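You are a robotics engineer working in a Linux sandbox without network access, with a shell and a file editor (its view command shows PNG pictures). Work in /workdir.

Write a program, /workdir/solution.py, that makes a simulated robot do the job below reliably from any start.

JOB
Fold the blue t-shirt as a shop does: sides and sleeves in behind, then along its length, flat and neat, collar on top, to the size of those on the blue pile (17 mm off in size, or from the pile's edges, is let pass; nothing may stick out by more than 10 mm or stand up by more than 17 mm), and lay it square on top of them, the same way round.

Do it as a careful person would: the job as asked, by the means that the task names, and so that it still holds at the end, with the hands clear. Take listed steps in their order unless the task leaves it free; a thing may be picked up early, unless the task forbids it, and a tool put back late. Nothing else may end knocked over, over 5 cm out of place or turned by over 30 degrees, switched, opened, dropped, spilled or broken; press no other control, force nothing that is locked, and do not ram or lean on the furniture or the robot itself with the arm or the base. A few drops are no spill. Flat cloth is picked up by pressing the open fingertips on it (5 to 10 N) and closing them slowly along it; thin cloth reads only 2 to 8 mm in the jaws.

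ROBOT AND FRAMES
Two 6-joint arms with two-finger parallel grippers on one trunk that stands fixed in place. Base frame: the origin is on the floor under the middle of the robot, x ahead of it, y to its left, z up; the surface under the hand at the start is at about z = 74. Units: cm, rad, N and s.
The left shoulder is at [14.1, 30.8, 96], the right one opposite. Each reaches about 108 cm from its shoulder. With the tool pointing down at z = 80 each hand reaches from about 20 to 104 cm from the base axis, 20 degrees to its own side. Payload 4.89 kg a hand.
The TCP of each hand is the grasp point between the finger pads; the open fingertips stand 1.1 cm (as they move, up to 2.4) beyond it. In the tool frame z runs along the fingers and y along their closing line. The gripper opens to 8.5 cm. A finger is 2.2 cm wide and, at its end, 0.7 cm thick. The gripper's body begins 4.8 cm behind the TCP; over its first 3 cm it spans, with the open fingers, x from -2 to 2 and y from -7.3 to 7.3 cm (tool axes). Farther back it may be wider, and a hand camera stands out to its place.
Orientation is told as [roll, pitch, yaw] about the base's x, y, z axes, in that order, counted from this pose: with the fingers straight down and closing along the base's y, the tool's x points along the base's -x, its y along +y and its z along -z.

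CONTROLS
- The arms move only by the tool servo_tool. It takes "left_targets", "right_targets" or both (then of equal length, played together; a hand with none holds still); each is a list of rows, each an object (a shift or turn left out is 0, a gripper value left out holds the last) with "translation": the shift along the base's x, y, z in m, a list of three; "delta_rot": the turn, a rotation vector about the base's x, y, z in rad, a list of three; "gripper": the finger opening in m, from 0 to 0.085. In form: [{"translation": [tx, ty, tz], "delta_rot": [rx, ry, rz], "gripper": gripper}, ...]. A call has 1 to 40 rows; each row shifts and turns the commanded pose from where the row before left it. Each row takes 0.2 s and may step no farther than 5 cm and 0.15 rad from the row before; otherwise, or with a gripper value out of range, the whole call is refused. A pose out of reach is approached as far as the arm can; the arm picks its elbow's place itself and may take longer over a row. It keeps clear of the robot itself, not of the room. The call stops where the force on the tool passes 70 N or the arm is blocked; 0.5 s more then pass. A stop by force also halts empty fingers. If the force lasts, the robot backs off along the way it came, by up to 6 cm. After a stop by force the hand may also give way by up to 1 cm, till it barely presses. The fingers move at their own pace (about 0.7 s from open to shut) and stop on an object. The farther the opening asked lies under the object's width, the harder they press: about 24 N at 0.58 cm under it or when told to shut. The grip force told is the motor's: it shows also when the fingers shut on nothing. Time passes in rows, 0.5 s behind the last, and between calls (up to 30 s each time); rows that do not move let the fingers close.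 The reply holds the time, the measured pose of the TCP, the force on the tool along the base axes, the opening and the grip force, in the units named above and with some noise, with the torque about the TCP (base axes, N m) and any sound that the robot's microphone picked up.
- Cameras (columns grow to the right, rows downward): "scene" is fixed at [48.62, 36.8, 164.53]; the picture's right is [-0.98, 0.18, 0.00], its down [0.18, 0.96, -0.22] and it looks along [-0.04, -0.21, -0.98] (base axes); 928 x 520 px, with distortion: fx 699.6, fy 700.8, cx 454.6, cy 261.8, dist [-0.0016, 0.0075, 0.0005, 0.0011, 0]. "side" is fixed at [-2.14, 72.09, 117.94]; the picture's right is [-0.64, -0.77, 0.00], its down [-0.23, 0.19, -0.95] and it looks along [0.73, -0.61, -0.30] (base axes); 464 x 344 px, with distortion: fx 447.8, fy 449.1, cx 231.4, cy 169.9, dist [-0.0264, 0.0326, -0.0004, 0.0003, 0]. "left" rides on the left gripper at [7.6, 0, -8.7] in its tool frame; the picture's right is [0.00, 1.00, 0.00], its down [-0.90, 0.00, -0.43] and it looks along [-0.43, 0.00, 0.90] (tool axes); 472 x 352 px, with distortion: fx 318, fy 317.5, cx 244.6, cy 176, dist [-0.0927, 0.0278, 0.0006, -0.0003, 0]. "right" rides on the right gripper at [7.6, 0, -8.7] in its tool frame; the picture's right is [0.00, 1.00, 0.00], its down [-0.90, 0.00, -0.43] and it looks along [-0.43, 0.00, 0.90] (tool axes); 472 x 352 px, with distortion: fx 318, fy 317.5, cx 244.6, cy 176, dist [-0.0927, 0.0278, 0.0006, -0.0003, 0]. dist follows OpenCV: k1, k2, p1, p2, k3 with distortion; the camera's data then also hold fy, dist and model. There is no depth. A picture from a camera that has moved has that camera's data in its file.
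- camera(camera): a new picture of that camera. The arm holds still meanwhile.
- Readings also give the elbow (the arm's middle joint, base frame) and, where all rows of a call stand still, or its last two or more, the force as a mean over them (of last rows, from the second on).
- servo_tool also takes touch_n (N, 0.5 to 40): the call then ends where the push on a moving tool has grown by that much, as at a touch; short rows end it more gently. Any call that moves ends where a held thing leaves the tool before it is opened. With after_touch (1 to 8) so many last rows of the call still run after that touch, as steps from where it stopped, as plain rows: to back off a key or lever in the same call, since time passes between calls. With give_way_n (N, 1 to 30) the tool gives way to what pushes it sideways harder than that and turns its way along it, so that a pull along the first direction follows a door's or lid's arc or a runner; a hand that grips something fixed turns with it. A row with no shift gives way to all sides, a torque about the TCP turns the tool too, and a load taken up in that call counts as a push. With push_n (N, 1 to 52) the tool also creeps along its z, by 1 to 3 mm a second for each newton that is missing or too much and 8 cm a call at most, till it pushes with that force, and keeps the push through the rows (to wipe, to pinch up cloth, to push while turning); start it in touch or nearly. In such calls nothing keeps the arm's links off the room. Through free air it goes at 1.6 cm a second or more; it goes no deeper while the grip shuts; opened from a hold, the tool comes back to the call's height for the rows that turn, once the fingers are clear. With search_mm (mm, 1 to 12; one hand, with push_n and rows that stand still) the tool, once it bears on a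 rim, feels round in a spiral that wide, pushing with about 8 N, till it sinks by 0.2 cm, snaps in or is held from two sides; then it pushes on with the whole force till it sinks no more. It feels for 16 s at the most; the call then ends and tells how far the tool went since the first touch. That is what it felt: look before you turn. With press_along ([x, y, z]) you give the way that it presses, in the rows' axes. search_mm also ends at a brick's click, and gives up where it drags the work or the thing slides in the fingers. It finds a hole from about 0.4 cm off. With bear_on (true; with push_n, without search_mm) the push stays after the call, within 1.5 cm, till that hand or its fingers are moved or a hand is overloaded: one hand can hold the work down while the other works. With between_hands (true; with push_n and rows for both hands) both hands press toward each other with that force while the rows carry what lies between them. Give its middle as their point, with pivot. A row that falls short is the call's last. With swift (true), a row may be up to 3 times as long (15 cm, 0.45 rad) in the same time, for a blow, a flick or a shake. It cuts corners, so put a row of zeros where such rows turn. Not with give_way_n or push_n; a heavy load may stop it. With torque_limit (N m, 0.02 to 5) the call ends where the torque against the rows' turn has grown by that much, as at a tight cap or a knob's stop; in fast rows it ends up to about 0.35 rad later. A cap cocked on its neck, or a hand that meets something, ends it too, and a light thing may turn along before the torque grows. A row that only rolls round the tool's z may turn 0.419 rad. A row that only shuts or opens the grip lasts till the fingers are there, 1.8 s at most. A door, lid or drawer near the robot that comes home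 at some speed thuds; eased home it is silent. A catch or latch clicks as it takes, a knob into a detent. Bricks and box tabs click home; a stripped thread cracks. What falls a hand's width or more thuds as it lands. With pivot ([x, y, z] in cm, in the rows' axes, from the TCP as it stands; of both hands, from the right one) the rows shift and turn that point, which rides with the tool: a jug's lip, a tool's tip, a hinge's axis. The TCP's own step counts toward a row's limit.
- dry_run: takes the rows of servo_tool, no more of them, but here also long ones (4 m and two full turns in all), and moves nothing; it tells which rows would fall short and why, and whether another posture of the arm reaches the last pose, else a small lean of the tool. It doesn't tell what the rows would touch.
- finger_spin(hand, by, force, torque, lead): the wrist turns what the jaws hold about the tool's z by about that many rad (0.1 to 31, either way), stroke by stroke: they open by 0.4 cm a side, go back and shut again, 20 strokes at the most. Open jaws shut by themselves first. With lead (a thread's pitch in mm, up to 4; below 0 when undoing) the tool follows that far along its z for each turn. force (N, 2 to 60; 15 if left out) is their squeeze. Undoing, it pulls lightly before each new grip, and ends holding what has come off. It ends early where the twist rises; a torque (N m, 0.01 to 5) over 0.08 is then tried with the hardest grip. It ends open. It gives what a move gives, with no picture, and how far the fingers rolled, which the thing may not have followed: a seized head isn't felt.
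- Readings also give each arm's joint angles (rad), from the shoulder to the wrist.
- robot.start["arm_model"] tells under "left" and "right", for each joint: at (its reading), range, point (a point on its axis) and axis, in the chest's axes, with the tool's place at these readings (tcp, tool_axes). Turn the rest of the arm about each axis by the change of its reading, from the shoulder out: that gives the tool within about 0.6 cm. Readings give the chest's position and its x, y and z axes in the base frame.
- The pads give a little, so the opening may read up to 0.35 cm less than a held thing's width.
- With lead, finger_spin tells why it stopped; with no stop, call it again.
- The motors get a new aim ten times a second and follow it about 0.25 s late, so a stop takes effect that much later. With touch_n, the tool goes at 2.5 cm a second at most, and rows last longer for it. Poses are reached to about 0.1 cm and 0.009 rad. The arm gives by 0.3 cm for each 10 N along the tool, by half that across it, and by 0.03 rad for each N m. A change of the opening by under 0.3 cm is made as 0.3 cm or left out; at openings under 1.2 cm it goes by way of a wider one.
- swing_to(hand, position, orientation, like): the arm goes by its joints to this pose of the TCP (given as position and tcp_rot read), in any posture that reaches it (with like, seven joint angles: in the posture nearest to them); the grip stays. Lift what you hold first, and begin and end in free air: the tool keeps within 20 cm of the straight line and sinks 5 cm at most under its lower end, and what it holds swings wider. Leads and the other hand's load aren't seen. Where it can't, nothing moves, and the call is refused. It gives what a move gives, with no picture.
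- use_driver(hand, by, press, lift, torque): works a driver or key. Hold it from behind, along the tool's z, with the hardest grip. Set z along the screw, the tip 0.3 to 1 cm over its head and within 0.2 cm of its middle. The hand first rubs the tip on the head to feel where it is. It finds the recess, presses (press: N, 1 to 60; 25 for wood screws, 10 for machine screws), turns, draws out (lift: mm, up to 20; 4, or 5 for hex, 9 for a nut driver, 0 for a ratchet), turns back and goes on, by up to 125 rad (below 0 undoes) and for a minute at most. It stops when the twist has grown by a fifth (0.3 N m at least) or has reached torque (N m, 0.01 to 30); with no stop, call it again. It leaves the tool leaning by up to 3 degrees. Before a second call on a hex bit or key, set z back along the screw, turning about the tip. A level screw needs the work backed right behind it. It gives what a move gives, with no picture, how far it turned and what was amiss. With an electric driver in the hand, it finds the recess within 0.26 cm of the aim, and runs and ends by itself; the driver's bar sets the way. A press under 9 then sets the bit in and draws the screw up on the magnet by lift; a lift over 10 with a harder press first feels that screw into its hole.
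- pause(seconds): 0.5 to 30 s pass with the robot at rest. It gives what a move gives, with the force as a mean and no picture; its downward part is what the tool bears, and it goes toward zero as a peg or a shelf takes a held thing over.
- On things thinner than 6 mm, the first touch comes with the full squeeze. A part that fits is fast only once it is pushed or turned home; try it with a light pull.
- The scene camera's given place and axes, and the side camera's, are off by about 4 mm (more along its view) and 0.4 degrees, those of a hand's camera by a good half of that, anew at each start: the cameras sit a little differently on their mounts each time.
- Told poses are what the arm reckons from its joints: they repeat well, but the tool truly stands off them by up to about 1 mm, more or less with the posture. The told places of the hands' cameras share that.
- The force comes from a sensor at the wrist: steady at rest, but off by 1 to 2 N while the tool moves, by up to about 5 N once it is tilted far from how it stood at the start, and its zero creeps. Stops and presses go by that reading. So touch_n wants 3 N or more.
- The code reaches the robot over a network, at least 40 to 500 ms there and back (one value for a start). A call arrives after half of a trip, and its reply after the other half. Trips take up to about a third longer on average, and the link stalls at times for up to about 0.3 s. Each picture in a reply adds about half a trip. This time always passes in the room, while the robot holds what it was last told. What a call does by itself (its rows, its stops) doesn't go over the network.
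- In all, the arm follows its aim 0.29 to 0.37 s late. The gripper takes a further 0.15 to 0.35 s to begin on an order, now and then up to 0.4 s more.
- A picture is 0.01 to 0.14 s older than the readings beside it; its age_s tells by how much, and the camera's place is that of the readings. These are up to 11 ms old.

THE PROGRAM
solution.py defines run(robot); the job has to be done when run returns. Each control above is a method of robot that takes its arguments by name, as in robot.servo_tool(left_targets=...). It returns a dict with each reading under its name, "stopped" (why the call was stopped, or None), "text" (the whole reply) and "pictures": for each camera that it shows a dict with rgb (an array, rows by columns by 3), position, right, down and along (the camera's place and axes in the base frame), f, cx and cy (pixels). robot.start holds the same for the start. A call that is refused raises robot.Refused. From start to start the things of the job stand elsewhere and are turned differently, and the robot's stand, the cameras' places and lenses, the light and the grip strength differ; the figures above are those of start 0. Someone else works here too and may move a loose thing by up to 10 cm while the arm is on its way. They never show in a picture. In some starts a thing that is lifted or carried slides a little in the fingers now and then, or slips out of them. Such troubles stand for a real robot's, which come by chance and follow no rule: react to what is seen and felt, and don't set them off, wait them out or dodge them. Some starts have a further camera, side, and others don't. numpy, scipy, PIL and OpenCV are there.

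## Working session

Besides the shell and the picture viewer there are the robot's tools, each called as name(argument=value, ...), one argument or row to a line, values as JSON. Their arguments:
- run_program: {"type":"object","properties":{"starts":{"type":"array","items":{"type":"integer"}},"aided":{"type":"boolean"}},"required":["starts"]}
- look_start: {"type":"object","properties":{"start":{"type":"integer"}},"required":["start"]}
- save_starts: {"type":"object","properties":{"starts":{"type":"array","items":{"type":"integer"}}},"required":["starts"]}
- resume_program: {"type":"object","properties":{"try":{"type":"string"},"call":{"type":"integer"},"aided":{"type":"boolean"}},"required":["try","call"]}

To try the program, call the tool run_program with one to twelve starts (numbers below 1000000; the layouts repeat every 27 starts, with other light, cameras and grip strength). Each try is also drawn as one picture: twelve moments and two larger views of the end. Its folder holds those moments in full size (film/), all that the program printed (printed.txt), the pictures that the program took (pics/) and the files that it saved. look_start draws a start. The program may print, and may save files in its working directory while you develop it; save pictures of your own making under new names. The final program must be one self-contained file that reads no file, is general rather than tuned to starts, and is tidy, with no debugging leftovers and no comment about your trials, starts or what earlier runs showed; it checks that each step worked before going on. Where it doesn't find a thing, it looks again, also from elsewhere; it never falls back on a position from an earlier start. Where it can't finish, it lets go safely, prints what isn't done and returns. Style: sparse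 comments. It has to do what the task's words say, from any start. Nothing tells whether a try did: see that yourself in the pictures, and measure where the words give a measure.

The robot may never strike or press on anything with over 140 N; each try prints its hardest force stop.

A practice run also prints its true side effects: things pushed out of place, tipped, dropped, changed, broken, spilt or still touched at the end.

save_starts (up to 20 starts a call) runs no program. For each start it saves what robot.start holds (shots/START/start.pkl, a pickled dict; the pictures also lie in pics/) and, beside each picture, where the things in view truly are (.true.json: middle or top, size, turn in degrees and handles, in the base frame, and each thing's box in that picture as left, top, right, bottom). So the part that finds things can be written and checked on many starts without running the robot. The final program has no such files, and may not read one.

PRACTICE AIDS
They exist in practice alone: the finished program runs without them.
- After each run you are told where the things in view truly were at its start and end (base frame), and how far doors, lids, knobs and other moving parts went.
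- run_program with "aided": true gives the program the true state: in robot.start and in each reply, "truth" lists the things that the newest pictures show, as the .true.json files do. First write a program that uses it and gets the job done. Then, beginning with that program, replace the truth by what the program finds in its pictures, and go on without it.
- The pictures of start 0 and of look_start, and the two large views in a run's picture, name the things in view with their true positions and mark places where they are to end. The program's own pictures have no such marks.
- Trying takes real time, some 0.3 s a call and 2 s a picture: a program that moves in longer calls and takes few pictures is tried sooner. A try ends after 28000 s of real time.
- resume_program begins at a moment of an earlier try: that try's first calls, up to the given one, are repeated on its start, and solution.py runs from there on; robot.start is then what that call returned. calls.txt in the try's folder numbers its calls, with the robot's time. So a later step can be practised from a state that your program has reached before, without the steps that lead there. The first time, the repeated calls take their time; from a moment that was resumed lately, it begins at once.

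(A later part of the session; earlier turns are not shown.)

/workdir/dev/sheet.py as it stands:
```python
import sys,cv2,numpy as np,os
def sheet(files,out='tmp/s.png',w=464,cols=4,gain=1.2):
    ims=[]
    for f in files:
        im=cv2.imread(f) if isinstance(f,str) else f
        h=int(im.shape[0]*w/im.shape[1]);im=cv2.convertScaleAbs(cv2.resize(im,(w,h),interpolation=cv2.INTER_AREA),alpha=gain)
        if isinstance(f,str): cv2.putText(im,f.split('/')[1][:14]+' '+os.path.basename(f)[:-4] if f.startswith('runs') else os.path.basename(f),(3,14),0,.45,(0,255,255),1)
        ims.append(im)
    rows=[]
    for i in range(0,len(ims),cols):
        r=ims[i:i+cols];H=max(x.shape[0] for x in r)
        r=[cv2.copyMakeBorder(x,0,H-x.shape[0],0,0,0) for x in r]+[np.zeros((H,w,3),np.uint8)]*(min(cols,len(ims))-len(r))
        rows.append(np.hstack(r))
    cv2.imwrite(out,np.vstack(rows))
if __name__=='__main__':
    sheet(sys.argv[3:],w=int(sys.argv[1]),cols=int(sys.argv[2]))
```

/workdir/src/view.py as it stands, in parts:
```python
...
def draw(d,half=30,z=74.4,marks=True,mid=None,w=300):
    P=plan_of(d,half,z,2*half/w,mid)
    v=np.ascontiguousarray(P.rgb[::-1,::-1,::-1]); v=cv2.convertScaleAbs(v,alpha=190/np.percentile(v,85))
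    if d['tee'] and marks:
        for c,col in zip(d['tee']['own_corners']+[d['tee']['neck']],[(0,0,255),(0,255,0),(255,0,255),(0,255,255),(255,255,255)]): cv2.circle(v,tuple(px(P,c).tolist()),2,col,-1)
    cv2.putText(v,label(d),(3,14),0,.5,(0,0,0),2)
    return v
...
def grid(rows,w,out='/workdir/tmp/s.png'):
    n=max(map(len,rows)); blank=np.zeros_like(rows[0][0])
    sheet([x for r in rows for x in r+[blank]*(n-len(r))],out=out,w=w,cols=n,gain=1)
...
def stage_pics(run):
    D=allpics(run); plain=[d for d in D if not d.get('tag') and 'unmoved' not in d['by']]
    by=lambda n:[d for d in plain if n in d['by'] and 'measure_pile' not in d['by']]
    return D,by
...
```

View /workdir/tmp/s1.png

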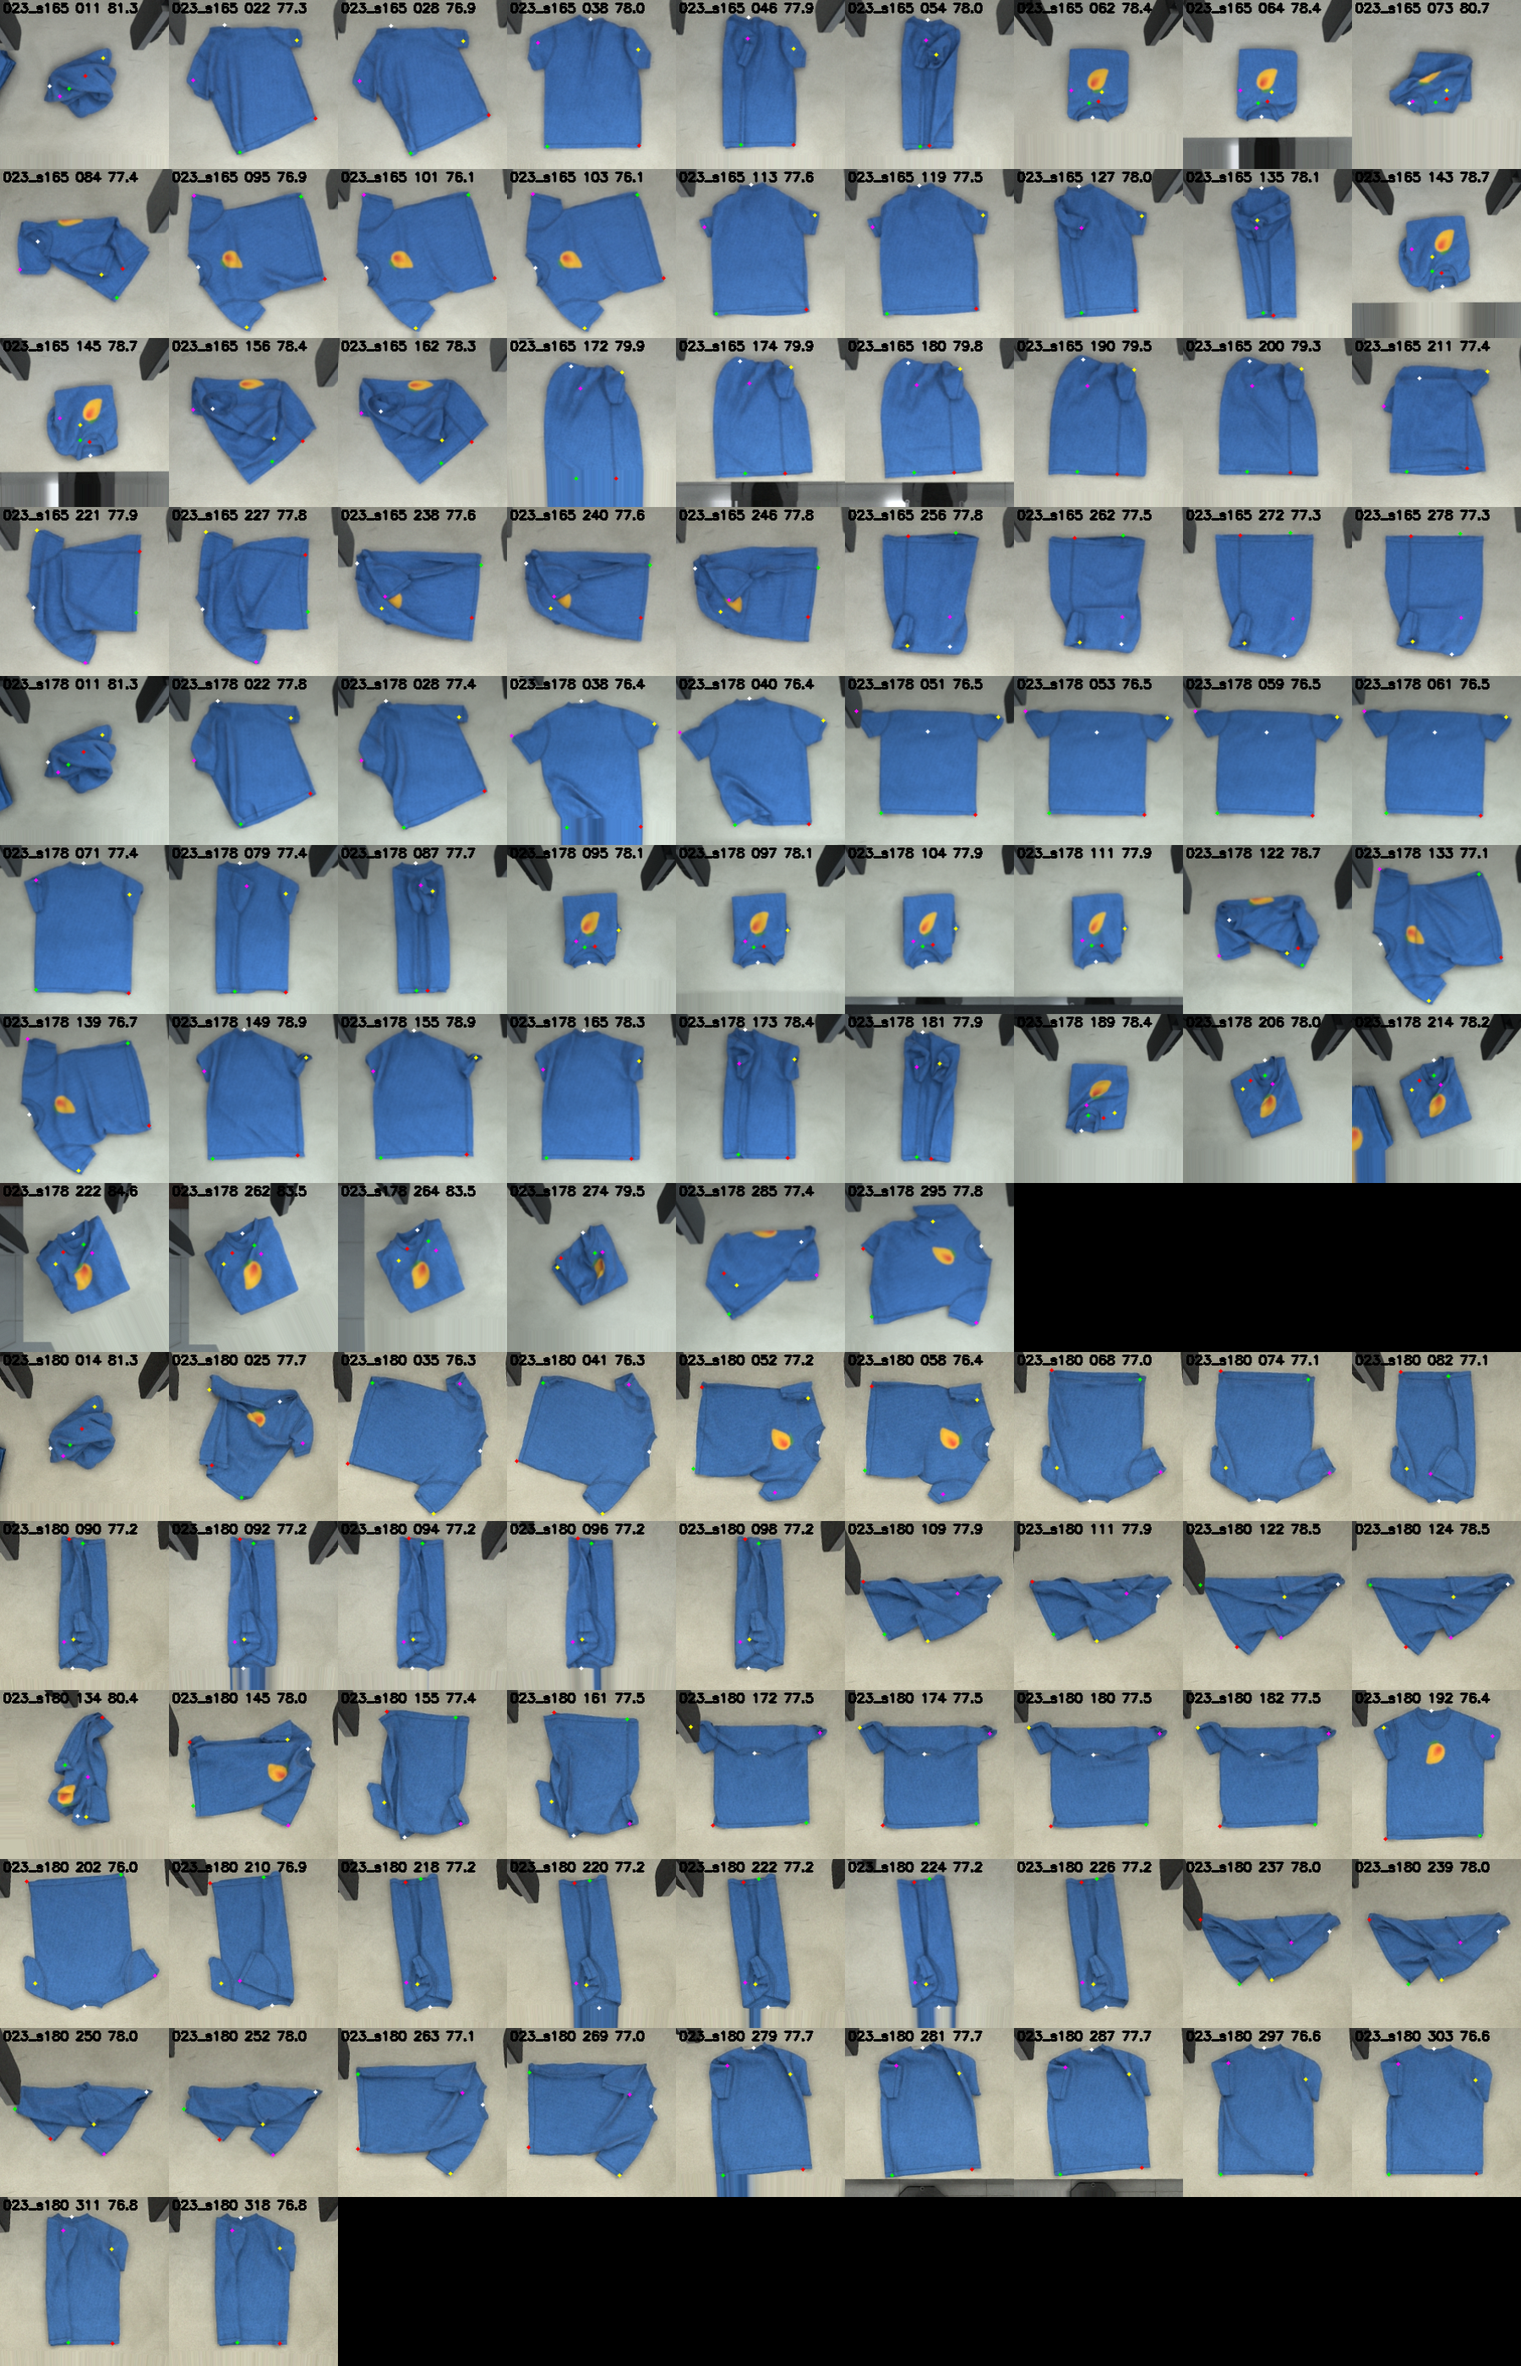

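```bash
cd /workdir && cat > tmp/a17.py <<'E'
import sys; sys.path.insert(0,'/workdir/src')
from view import *
rows=[]; w=330
for a in sys.argv[1:]:
    run,s=a.split(':')
    D,by=stage_pics(f'{run}_start{s}'); z=np.zeros((w,w,3),np.uint8)
    num=lambda d:int(d['f'][-7:-4])
    F=by('fold_side'); first=num(F[0]); pre=[d for d in by('spread') if num(d)<first][-1]
    F=[d for d in F if not any(first<num(x)<num(d) for x in by('spread'))]
    P=by('folded'); M=by('misfit')
    rows.append([draw(pre,26,w=w),draw(F[0],23,w=w),draw(F[-1],23,w=w),draw(P[0],15,75.5,w=w) if P else z,draw(M[1],15,81.7,w=w) if len(M)>1 and s!='178' else z])
grid(rows,w,'/workdir/tmp/s1.png')
E
python3 tmp/a17.py 022:168 023:178 023:185 023:165 023:195; for s in 185 195; do echo == $s; grep -v "^\[....\] #" runs/023_start$s/log.txt | grep -v "changed\|survey\|smooth\|touch at" | cut -c1-230; done
```

```text
== 185
[  22] pile [63.33, 55.53] 30.74 18.24 22.29 80.82 [0.34, -4.15]
[  22] edge, spot 39.2 [46.0, 0.0]
[  28] spread 0 347.0 [] 0 None 16.53
[ 356] span 28.54 1 False
[ 508] spread 1 1196.28 [0.93, 0.85, 0.81] 0.93 None 9.25
[ 508] flat? [2.66, 2.85, 2.77, 2.43, 2.25, 1.98, 1.69] 42.35 [0.82, 0.86, 0.9, 0.98, 0.95, 0.86] [18.83, 21.02] 1196.28
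[ 521] stretch 29.51 30.17 2.05 True
[ 556] spread 2 1211.2 [0.95, 0.84, 0.83] 0.95 None 9.25
[ 556] flat? [2.37, 1.92, 1.92, 1.74, 1.66, 1.58, 1.39] 42.22 [0.81, 0.85, 0.9, 0.98, 0.95, 0.86] [19.12, 21.02] 1211.2
[ 708] span 29.14 -1 True
[ 824] spread 3 1432.72 [0.96, 0.75, 0.73] 0.96 None 7.45
[ 824] flat? [0.79, 0.59, 0.39, 0.39, 0.19, 0.19, 0.19] 43.27 [0.93, 0.97, 1.02, 1.02, 0.99, 0.94] [21.74, 23.71] 1432.72
[ 824] beyond 1 [7.33, 11.72] [2.0, 33.6]
[ 935] kept [-0.25, -0.25, 0.16]
[ 935] beyond 1 [-0.61, -0.03] [2.0, 33.6]
[ 935] first crease 0.03 -0.55
[ 935] beyond -1 [7.26, 15.38] [2.0, 31.1]
[1046] kept [0.66, 0.47, 0.21]
[1046] beyond -1 [-0.02, -0.09] [2.0, 31.1]
[1046] widths [17.42, 17.61, 17.42, 17.62, 17.62, 17.62, 18.02]
[1046] strip [68.2, 0.67] 1.7 17.62 43.85
[1222] package [54.2, 0.59] 178.73 18.41 23.05 [-0.03, -3.53] 0.9 0.69
[1238] bump 0.9 3.1 -6.95 -3.27 5
[1238] off stage -19.13 -32.18 -2.67 26.32
[1238] slide left 1.02 [54.2, 0.59] [63.01, 13.95] -2.67
[1370] package [62.8, 13.97] 26.67 18.27 23.08 [-0.03, -3.39] 0.89 0.81
[1370] off stage -10.92 -18.61 -0.01 26.26
[1370] slide left -0.12 [62.8, 13.97] [74.78, 31.91] -0.01
[1462] pile [63.27, 55.5] 30.76 18.28 22.19 80.82 [0.38, -4.1]
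[1467] package [74.71, 31.79] 25.99 18.22 23.09 [-0.08, -3.39] 0.89 0.83
[1468] off stage -0.08 -0.06 -0.0 26.25
[1677] on pile [0.38, 0.22] 0.92 19.41 22.36 [1.07, 0.11] [[1.34, 1.08], [0.27, 0.09]]
[1840] pat 1 True
[1879] pat -1 True
[1934] bump 1.0 2.4 7.86 -2.59 5
[2005] bump 0.8 2.2 -4.89 -9.59 5
[2008] on pile [0.35, 0.15] 0.86 19.68 22.62 [0.77, -0.14] [[1.34, 0.77], [0.34, 0.05]]
[2008] again: the shirt doesn't lie square on the pile
[2012] take off False True
[2149] pile [63.22, 55.86] 30.42 18.84 22.33 80.82 [0.75, -4.13]
[2154] spread 0 379.84 [] 0 [57.93, 2.0] 7.17
[2316] trouble the shirt slipped from the fingers or the arm was stopped
[2324] spread 1 447.24 [] 0 [62.3, 2.68] 9.25
[2548] span 29.52 1 False
[2611] spread 2 715.36 [0.79, 0.78, 0.67] 0.78 None 21.65
[2704] span 36.61 1 False
[2824] spread 3 1373.92 [0.94, 0.83, 0.74] 0.94 None 8.05
[2824] flat? [1.2, 0.95, 0.86, 0.96, 1.05, 0.91, 0.47] 42.51 [0.9, 0.95, 0.98, 0.99, 0.97, 0.95] [20.64, 23.85] 1373.92
[2841] stretch 31.31 31.3 1.15 True
[2883] spread 4 1391.52 [0.94, 0.79, 0.74] 0.94 None 7.93
[2883] flat? [0.71, 0.13, 0.02, 0.27, 0.02, -0.17, 0.08] 42.34 [0.9, 0.94, 0.99, 0.98, 0.97, 0.94] [20.94, 24.03] 1391.52
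[3016] span 29.07 1 True
[3109] spread 5 1380.92 [0.96, 0.82, 0.75] 0.96 None 7.45
[3109] flat? [0.59, 0.77, 0.77, 0.58, 0.77, 0.77, 0.77] 43.6 [0.94, 0.97, 1.02, 1.0, 1.0, 0.95] [18.77, 20.81] 1380.92
[3129] stretch 31.45 31.47 1.07 True
[3167] spread 6 1380.96 [0.97, 0.81, 0.75] 0.97 None 7.89
[3167] flat? [-0.01, -0.22, -0.02, 0.19, 0.38, 0.19, 0.38] 42.95 [0.93, 0.96, 1.0, 0.99, 0.99, 0.94] [18.92, 20.85] 1380.96
[3167] beyond 1 [7.36, 10.01] [2.0, 34.6]
[3302] kept [-0.52, 0.08, 0.55]
[3302] beyond 1 [-0.52, -1.08] [2.0, 34.6]
[3302] first crease 0.0 -0.33
[3302] beyond -1 [7.31, 11.88] [2.0, 30.6]
[3439] kept [-0.12, 0.68, -0.01]
[3439] beyond -1 [0.43, -0.8] [2.0, 30.6]
[3439] widths [17.04, 17.23, 17.44, 17.43, 17.43, 17.63, 17.83]
[3439] strip [68.25, -1.25] -177.59 17.43 43.91
[3617] package [83.88, -0.61] 3.27 17.64 23.85 [-0.5, -2.93] 0.84 0.85
[3617] again: the folded shirt isn't of the pile's size and shape
[3620] spread 0 377.64 [] 0 [81.2, -1.47] 32.64
[3811] spread 1 375.96 [] 0 [81.57, -1.0] 32.38
[4082] span 24.69 1 False
[4216] spread 2 785.4 [0.79, 0.71] 0.79 [86.57, 1.87] 21.25
[4336] span 36.3 1 False
[4422] spread 3 1387.32 [0.93, 0.78, 0.76] 0.93 None 9.05
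[4422] flat? [0.91, 0.95, 0.91, 0.81, 0.91, 0.76, 0.67] 42.39 [0.9, 0.94, 0.97, 1.0, 0.96, 0.93] [22.9, 22.95] 1387.32
[4435] stretch 31.25 31.43 1.17 True
[4460] spread 4 1411.8 [0.94, 0.8, 0.8] 0.94 None 9.0
[4460] flat? [0.13, -0.07, -0.07, 0.13, -0.21, -0.31, 0.13] 42.45 [0.91, 0.95, 0.98, 1.0, 0.96, 0.93] [23.03, 23.0] 1411.8
[4558] span 29.25 1 True
[4622] spread 5 1355.16 [0.95, 0.79, 0.74] 0.95 None 7.85
[4622] flat? [0.99, 0.59, 0.59, 0.6, 0.6, 0.79, 0.8] 42.68 [0.93, 0.97, 1.0, 0.99, 0.98, 0.93] [18.97, 20.37] 1355.16
[4632] stretch 31.56 31.43 1.09 True
[4654] spread 6 1376.8 [0.95, 0.75, 0.71] 0.95 None 7.91
[4654] flat? [0.59, -0.4, -0.6, -0.41, -0.41, -0.41, 0.19] 42.79 [0.93, 0.97, 1.0, 0.99, 0.99, 0.93] [19.46, 20.22] 1376.8
[4654] beyond 1 [7.19, 10.61] [2.0, 34.6]
[4753] kept [0.01, 0.21, 0.42]
[4753] beyond 1 [-0.61, 0.0] [2.0, 34.6]
[4753] first crease 0.03 -0.36
[4753] beyond -1 [7.63, 10.88] [2.0, 33.1]
[4845] kept [0.09, 1.09, 0.01]
[4845] beyond -1 [0.34, -0.61] [2.0, 33.1]
[4845] widths [17.23, 17.43, 17.43, 17.43, 17.63, 18.03, 18.03]
[4845] strip [68.88, -1.69] -177.63 17.52 43.76
[4988] package [83.88, -1.34] -0.78 17.8 23.16 [-0.76, -2.93] 0.9 0.1
[5004] bump 1.1 3.1 6.35 -10.58 4
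[5004] off stage -34.19 -6.03 0.46 26.32
[5004] slide left 0.06 [83.88, -1.34] [74.57, 32.11] 0.46
[5101] pile [63.19, 55.84] 30.3 18.83 22.24 80.82 [0.72, -4.11]
[5105] package [74.28, 32.0] 27.04 17.64 23.1 [-0.45, -3.2] 0.91 0.17
[5105] off stage -0.06 -0.23 -0.03 26.23
[5230] on pile [0.27, -0.04] -1.25 18.15 22.68 [0.83, 0.06] [[0.15, -0.27], [-0.02, 0.32]]
[5327] pat 1 True
[5351] pat -1 True
[5386] bump 1.3 2.2 7.84 -4.37 5
== 195
[  27] pile [59.28, 34.81] -16.53 18.2 22.3 80.29 [0.33, -4.15]
[  27] edge, spot 33.6 [42.6, -6.08]
[  33] spread 0 340.52 [] 0 None 18.24
[ 348] span 29.13 1 False
[ 470] spread 1 1215.2 [0.92, 0.84, 0.82] 0.92 None 10.85
[ 470] flat? [3.47, 2.75, 2.57, 2.3, 2.31, 2.03, 1.41] 42.97 [0.84, 0.88, 0.92, 1.01, 0.97, 0.9] [18.41, 21.03] 1215.2
[ 484] stretch 29.59 30.2 2.01 True
[ 524] spread 2 1218.52 [0.95, 0.83, 0.83] 0.95 None 10.87
[ 524] flat? [2.92, 2.02, 2.38, 2.38, 1.94, 1.83, 1.31] 42.77 [0.83, 0.87, 0.91, 1.01, 0.96, 0.9] [19.35, 20.96] 1218.52
[ 659] span 30.22 -1 True
[ 779] spread 3 1426.24 [0.98, 0.75] 0.98 None 3.04
[ 779] flat? [-0.01, -0.01, -0.01, -0.21, -0.21, 0.19, 0.19] 43.63 [0.93, 0.98, 1.02, 1.02, 1.0, 0.95] [19.93, 23.48] 1426.24
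[ 779] beyond 1 [7.65, 11.35] [2.0, 34.6]
[ 892] kept [-0.18, -0.37, 0.32]
[ 892] beyond 1 [-0.58, -0.07] [2.0, 34.6]
[ 892] first crease 0.03 -0.55
[ 892] beyond -1 [7.88, 15.41] [2.0, 32.1]
[1010] kept [0.28, 0.88, -0.03]
[1010] beyond -1 [0.99, -0.5] [2.0, 32.1]
[1010] widths [17.46, 17.24, 16.83, 16.86, 17.26, 17.47, 18.07]
[1010] strip [58.62, -6.04] 3.91 17.26 43.98
[1208] package [43.55, -6.73] -176.84 17.44 23.64 [0.04, -3.21] 0.9 0.2
[1227] bump 0.9 2.7 5.03 -8.82 5
[1227] off stage -18.6 0.51 2.71 25.82
[1227] slide left 1.07 [43.55, -6.73] [48.16, 6.07] 2.71
[1361] package [47.74, 5.91] -21.85 17.4 23.23 [-0.04, -2.69] 0.91 0.16
[1361] off stage -5.33 -0.2 0.01 25.8
[1361] slide left -0.04 [47.74, 5.91] [49.87, 10.79] 0.01
[1442] pile [59.29, 34.82] -16.41 18.2 22.31 80.29 [0.34, -4.17]
[1446] package [49.74, 10.54] -21.05 17.32 23.1 [0.01, -2.66] 0.91 0.28
[1446] off stage -0.32 -0.09 -0.0 25.76
[1618] on pile [-0.17, 0.31] -0.4 18.86 22.42 [0.63, 0.31] [[0.63, 0.89], [0.25, -0.17]]
[1798] pat 1 True
[1831] pat -1 True
[1891] bump 1.4 2.1 -9.1 -6.4 5
[1970] bump 1.0 2.2 -9.1 1.85 5
[2034] bump 0.6 2.1 2.15 -6.4 5
[2037] on pile [-0.88, 0.58] -0.6 18.89 22.74 [-0.56, 0.59] [[0.11, 1.71], [0.66, -0.33]]
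[2037] again: the shirt doesn't lie square on the pile
[2041] take off False True
[2171] pile [59.63, 34.88] -16.97 18.49 22.36 80.29 [0.6, -4.14]
[2176] spread 0 405.68 [] 0 [55.31, -17.18] 12.29
[2420] span 32.61 1 False
[2510] spread 1 843.76 [0.82, 0.82, 0.79] 0.82 None 19.25
[2619] span 30.24 1 True
[2691] spread 2 883.44 [0.86, 0.78, 0.78] 0.86 None 23.25
[2709] stretch 29.91 28.15 2.72 True
[2745] spread 3 898.56 [0.87, 0.81, 0.81] 0.87 None 22.35
[2994] span 39.03 1 False
[3097] spread 4 1149.12 [0.83, 0.71] 0.83 None 13.72
[3224] span 30.22 -1 True
[3328] spread 5 1247.44 [0.83, 0.83, 0.72] 0.83 None 7.45
[3518] span 45.41 1 False
[3616] spread 6 1118.56 [0.88, 0.81, 0.8] 0.88 None 20.87
[3616] flat? [4.59, 4.22, 4.41, 4.99, 5.21, 5.63, 6.03] 42.57 [0.88, 0.93, 0.96, 0.98, 0.98, 0.64] [12.13, 20.14] 1118.56
[3628] stretch 27.72 26.67 3.2 True
[3658] spread 7 1153.76 [0.93, 0.85, 0.84] 0.93 None 20.99
[3658] flat? [2.6, 3.37, 2.79, 2.6, 2.6, 2.41, 3.04] 41.59 [0.87, 0.92, 0.96, 0.97, 0.94, 0.66] [12.7, 22.52] 1153.76
[3846] span 28.07 -1 True
[3974] spread 8 1379.52 [0.95, 0.77, 0.73] 0.95 None 9.25
[3974] flat? [1.37, 2.17, 2.38, 1.98, 1.97, 1.57, 1.57] 43.33 [0.92, 0.97, 1.0, 1.01, 0.99, 0.94] [24.2, 19.62] 1379.52
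[3989] stretch 30.03 30.45 1.79 True
[4021] spread 9 1380.4 [0.95, 0.84, 0.77] 0.95 None 8.91
[4021] flat? [1.8, 2.2, 1.6, 1.4, 1.0, 0.8, 0.6] 42.87 [0.92, 0.97, 1.01, 1.0, 0.99, 0.93] [24.44, 19.42] 1380.4
[4129] span 29.43 -1 True
[4251] spread 10 1302.16 [0.95, 0.84, 0.81] 0.95 None 9.45
[4251] flat? [0.34, 0.34, 0.34, 0.74, 0.95, 1.14, 1.54] 42.58 [0.93, 0.96, 0.99, 0.98, 0.96, 0.91] [16.88, 18.93] 1302.16
[4265] stretch 31.75 31.1 1.25 True
[4298] spread 11 1307.84 [0.98, 0.84, 0.82] 0.98 None 9.56
[4298] flat? [0.14, -0.06, -0.26, -0.26, -0.04, 0.34, 0.34] 41.92 [0.92, 0.95, 0.97, 0.97, 0.94, 0.9] [17.22, 18.8] 1307.84
[4298] beyond 1 [7.47, 7.64] [2.0, 33.6]
[4409] kept [-0.16, 0.04, 0.35]
[4409] beyond 1 [0.21, -2.81] [2.0, 33.6]
[4409] first crease -0.07 0.52
[4409] beyond -1 [8.64, 8.03] [2.0, 34.6]
[4511] kept [-0.04, 1.76, 0.0]
[4511] beyond -1 [0.68, -1.14] [2.0, 34.6]
[4511] widths [17.02, 17.42, 17.02, 17.22, 17.22, 17.22, 17.42]
[4511] strip [65.07, -5.5] 1.98 17.22 42.25
[4621] package [51.9, -5.59] -176.65 18.64 21.0 [-1.36, -1.99] 0.91 0.1
[4621] again: the folded shirt isn't of the pile's size and shape
[4625] spread 0 364.64 [] 0 [53.7, -4.18] 7.36
[4795] span 27.77 1 False
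[4859] spread 1 818.4 [0.79, 0.77, 0.76] 0.77 None 22.05
[4999] trouble the shirt slipped from the fingers or the arm was stopped
[5004] spread 2 810.96 [0.79, 0.77, 0.74] 0.77 None 22.85
[5129] span 47.14 1 False
[5202] spread 3 656.32 [0.75, 0.69] 0.75 None 27.81
[5284] span 37.86 1 False
[5351] spread 4 1330.48 [0.85, 0.74] 0.85 [66.07, -0.99] 7.45
[5351] flat? [8.59, 6.88, 5.67, 4.66, 3.21, 2.13, 1.31] 42.62 [0.94, 0.98, 0.99, 0.99, 0.95, 0.91] [24.28, 24.22] 1330.48
[5363] stretch 25.99 29.59 3.2 True
[5383] spread 5 1357.96 [0.86, 0.82, 0.74] 0.86 [66.97, -0.8] 8.68
[5383] flat? [6.93, 5.22, 4.03, 3.37, 2.18, 1.17, 0.65] 42.75 [0.93, 0.97, 1.0, 0.98, 0.96, 0.91] [25.37, 23.31] 1357.96
```

View /workdir/tmp/s1.png

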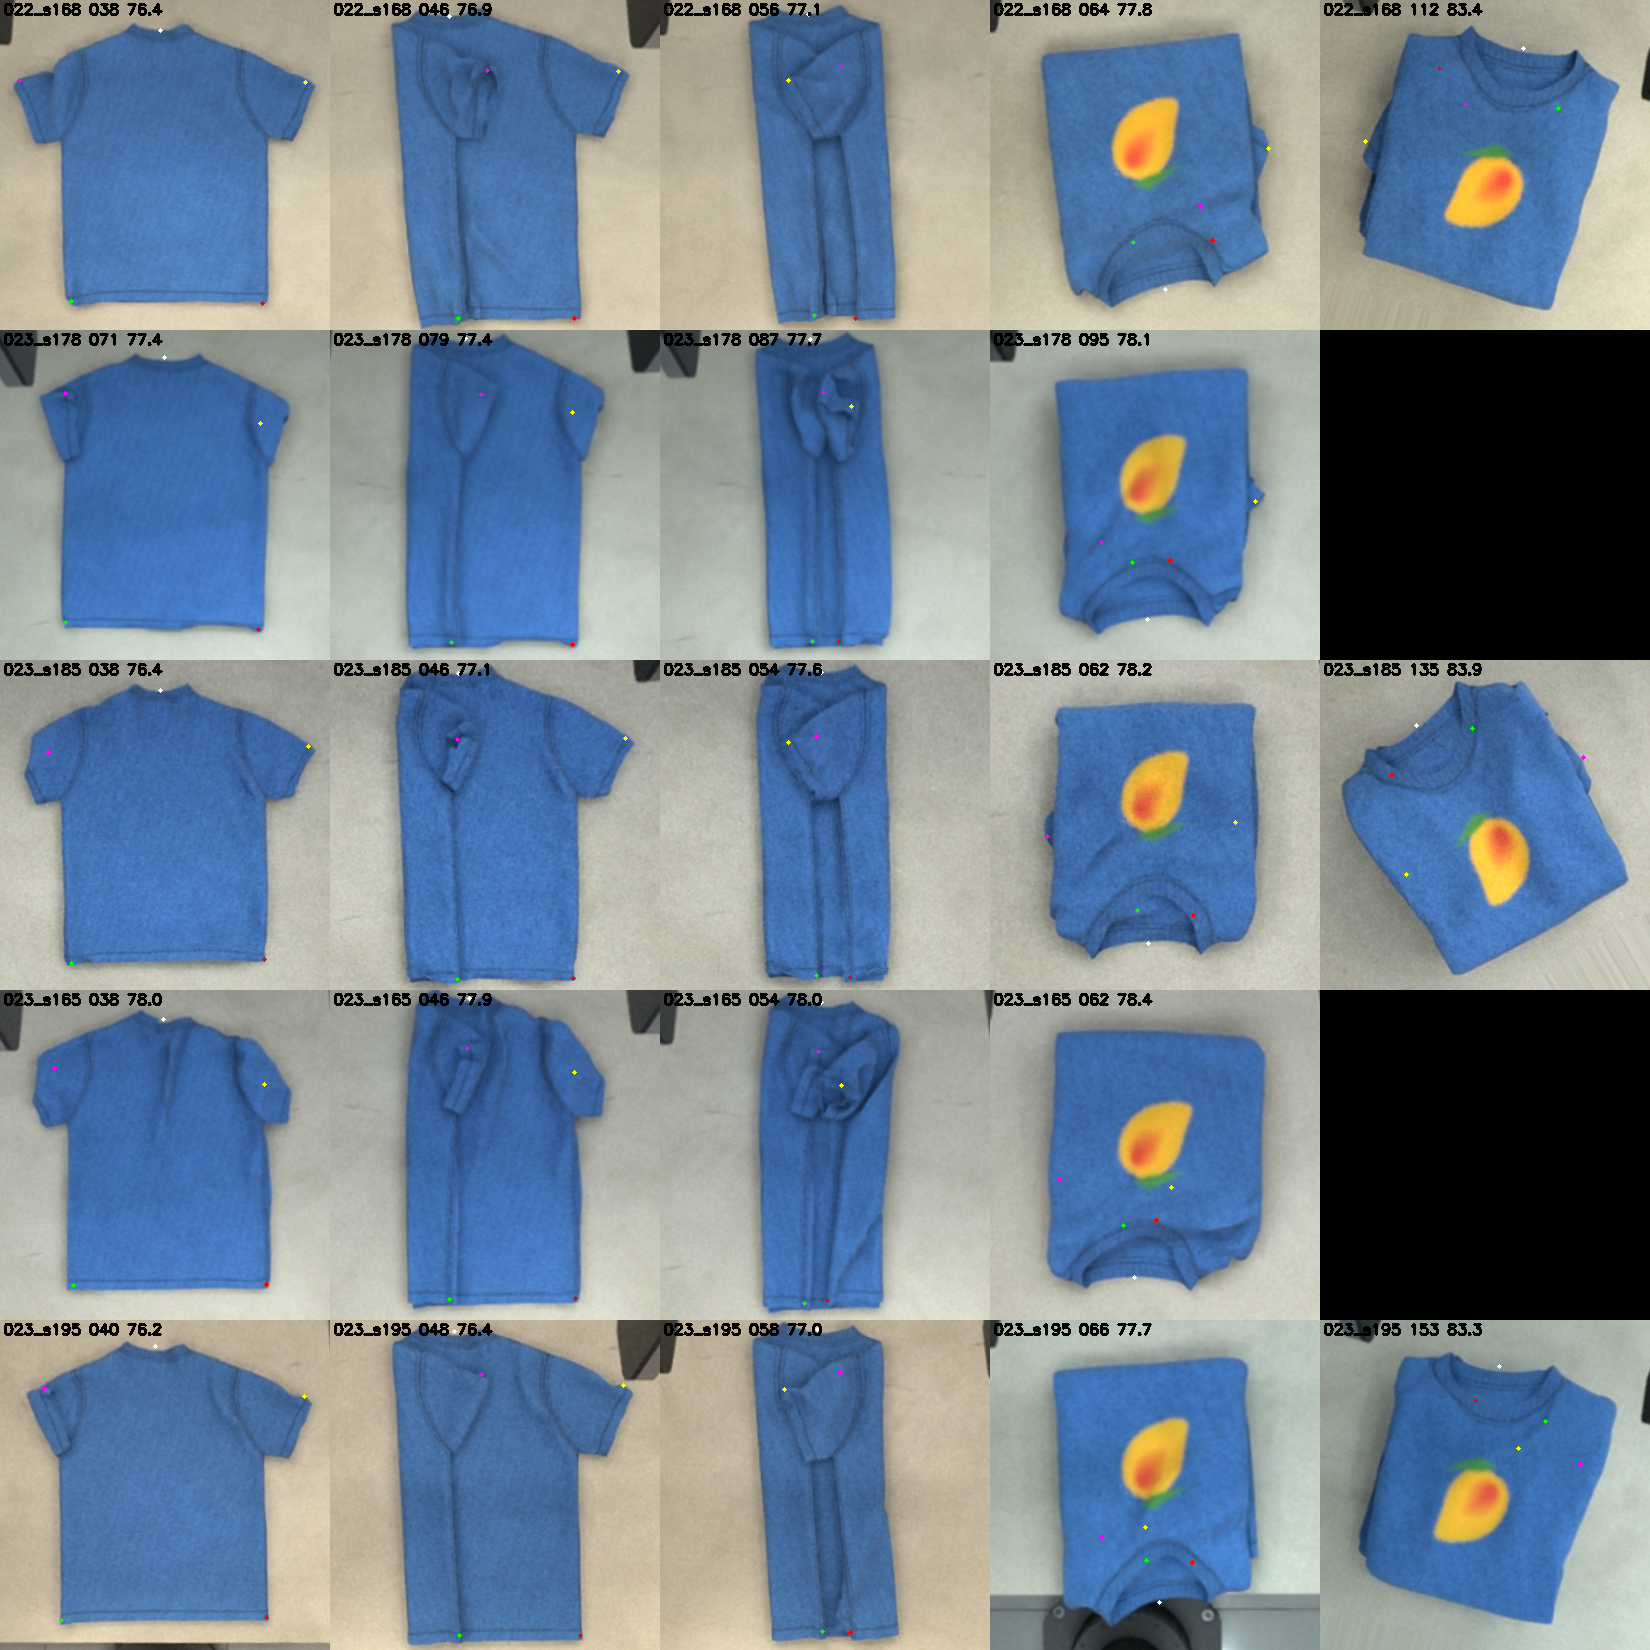

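```bash
cd /workdir; sed -n 268,300p src/c_job.py; ls dev
```

```text
    def carry(self, ways, speed, **options):
        """Moves hands that hold cloth and checks that they still do."""
        arrived = self.rig.move(ways, speed, **options)
        if not all(map(self.rig.holds, ways)) or not (arrived or "touch_n" in options):
            self.set_down()
            raise Trouble("the shirt slipped from the fingers or the arm was stopped")

    def release(self, ways, opening=3.0):
        """Opens the fingers and goes on through the last three poses of each way."""
        self.rig.move({h: [self.rig.pose(h)] * 3 + way[-3:] for h, way in ways.items()}, speed=1.5, grip=opening)

    def fold(self, ways, patch, opening, speed):
        """Makes a fold; tells whether the cloth was there to be pinched."""
        if not self.grasp(ways, opening, patch):
            return False
        self.carry({h: way[2:-3] for h, way in ways.items()}, speed)
        self.release(ways)
        return True

    def slide(self, box, path, turn=0.0, thick=3.0):
        """Presses on cloth with open fingers and slides it, turning it by turn, with its middle along path."""
        rig = self.rig
        shares = np.cumsum(norm(np.diff([box.middle, *path], axis=0)) + 0.1)
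        shares /= shares[-1]
        best = np.inf, None, None
        for hand, back, side, start in itertools.product(HANDS, (0, 3, 6), (0, 1), np.arange(-6, 7) * np.pi / 6):
            whole = turn - side * 2 * np.pi * np.sign(turn)
            over = 0.3 * np.clip(whole / 0.6, -1, 1)
            yaw = rig.arm[hand].swing(at(path[-1], 0), DOWN) + start - whole
            cost = 0.1 * back + 0.4 * abs(whole) + 0.03 * abs(start - whole / 2) - 0.004 * SIDE[hand] * path[-1][1]
            way = []
            for xy, turned in zip([box.middle, *path, path[-1]], [0, *(whole + over) * shares, whole]):
                p = at(xy - back * heading(bearing(box.along) + turned), TABLE + 2.2)
base.py
c_job_014.py
c_job_015.py
c_job_016.py
c_job_017.py
c_job_018.py
c_job_019.py
c_job_020.py
c_job_021.py
c_job_022.py
c_job_023.py
devtools.py
e1.py
e2.py
e3.py
e4.py
e5.py
e6.py
e7.py
e8.py
hook.py
mk.sh
mock.py
sheet.py
skills.py
skills2.py
v1_019.py
view.py
vision.py
x.py
```

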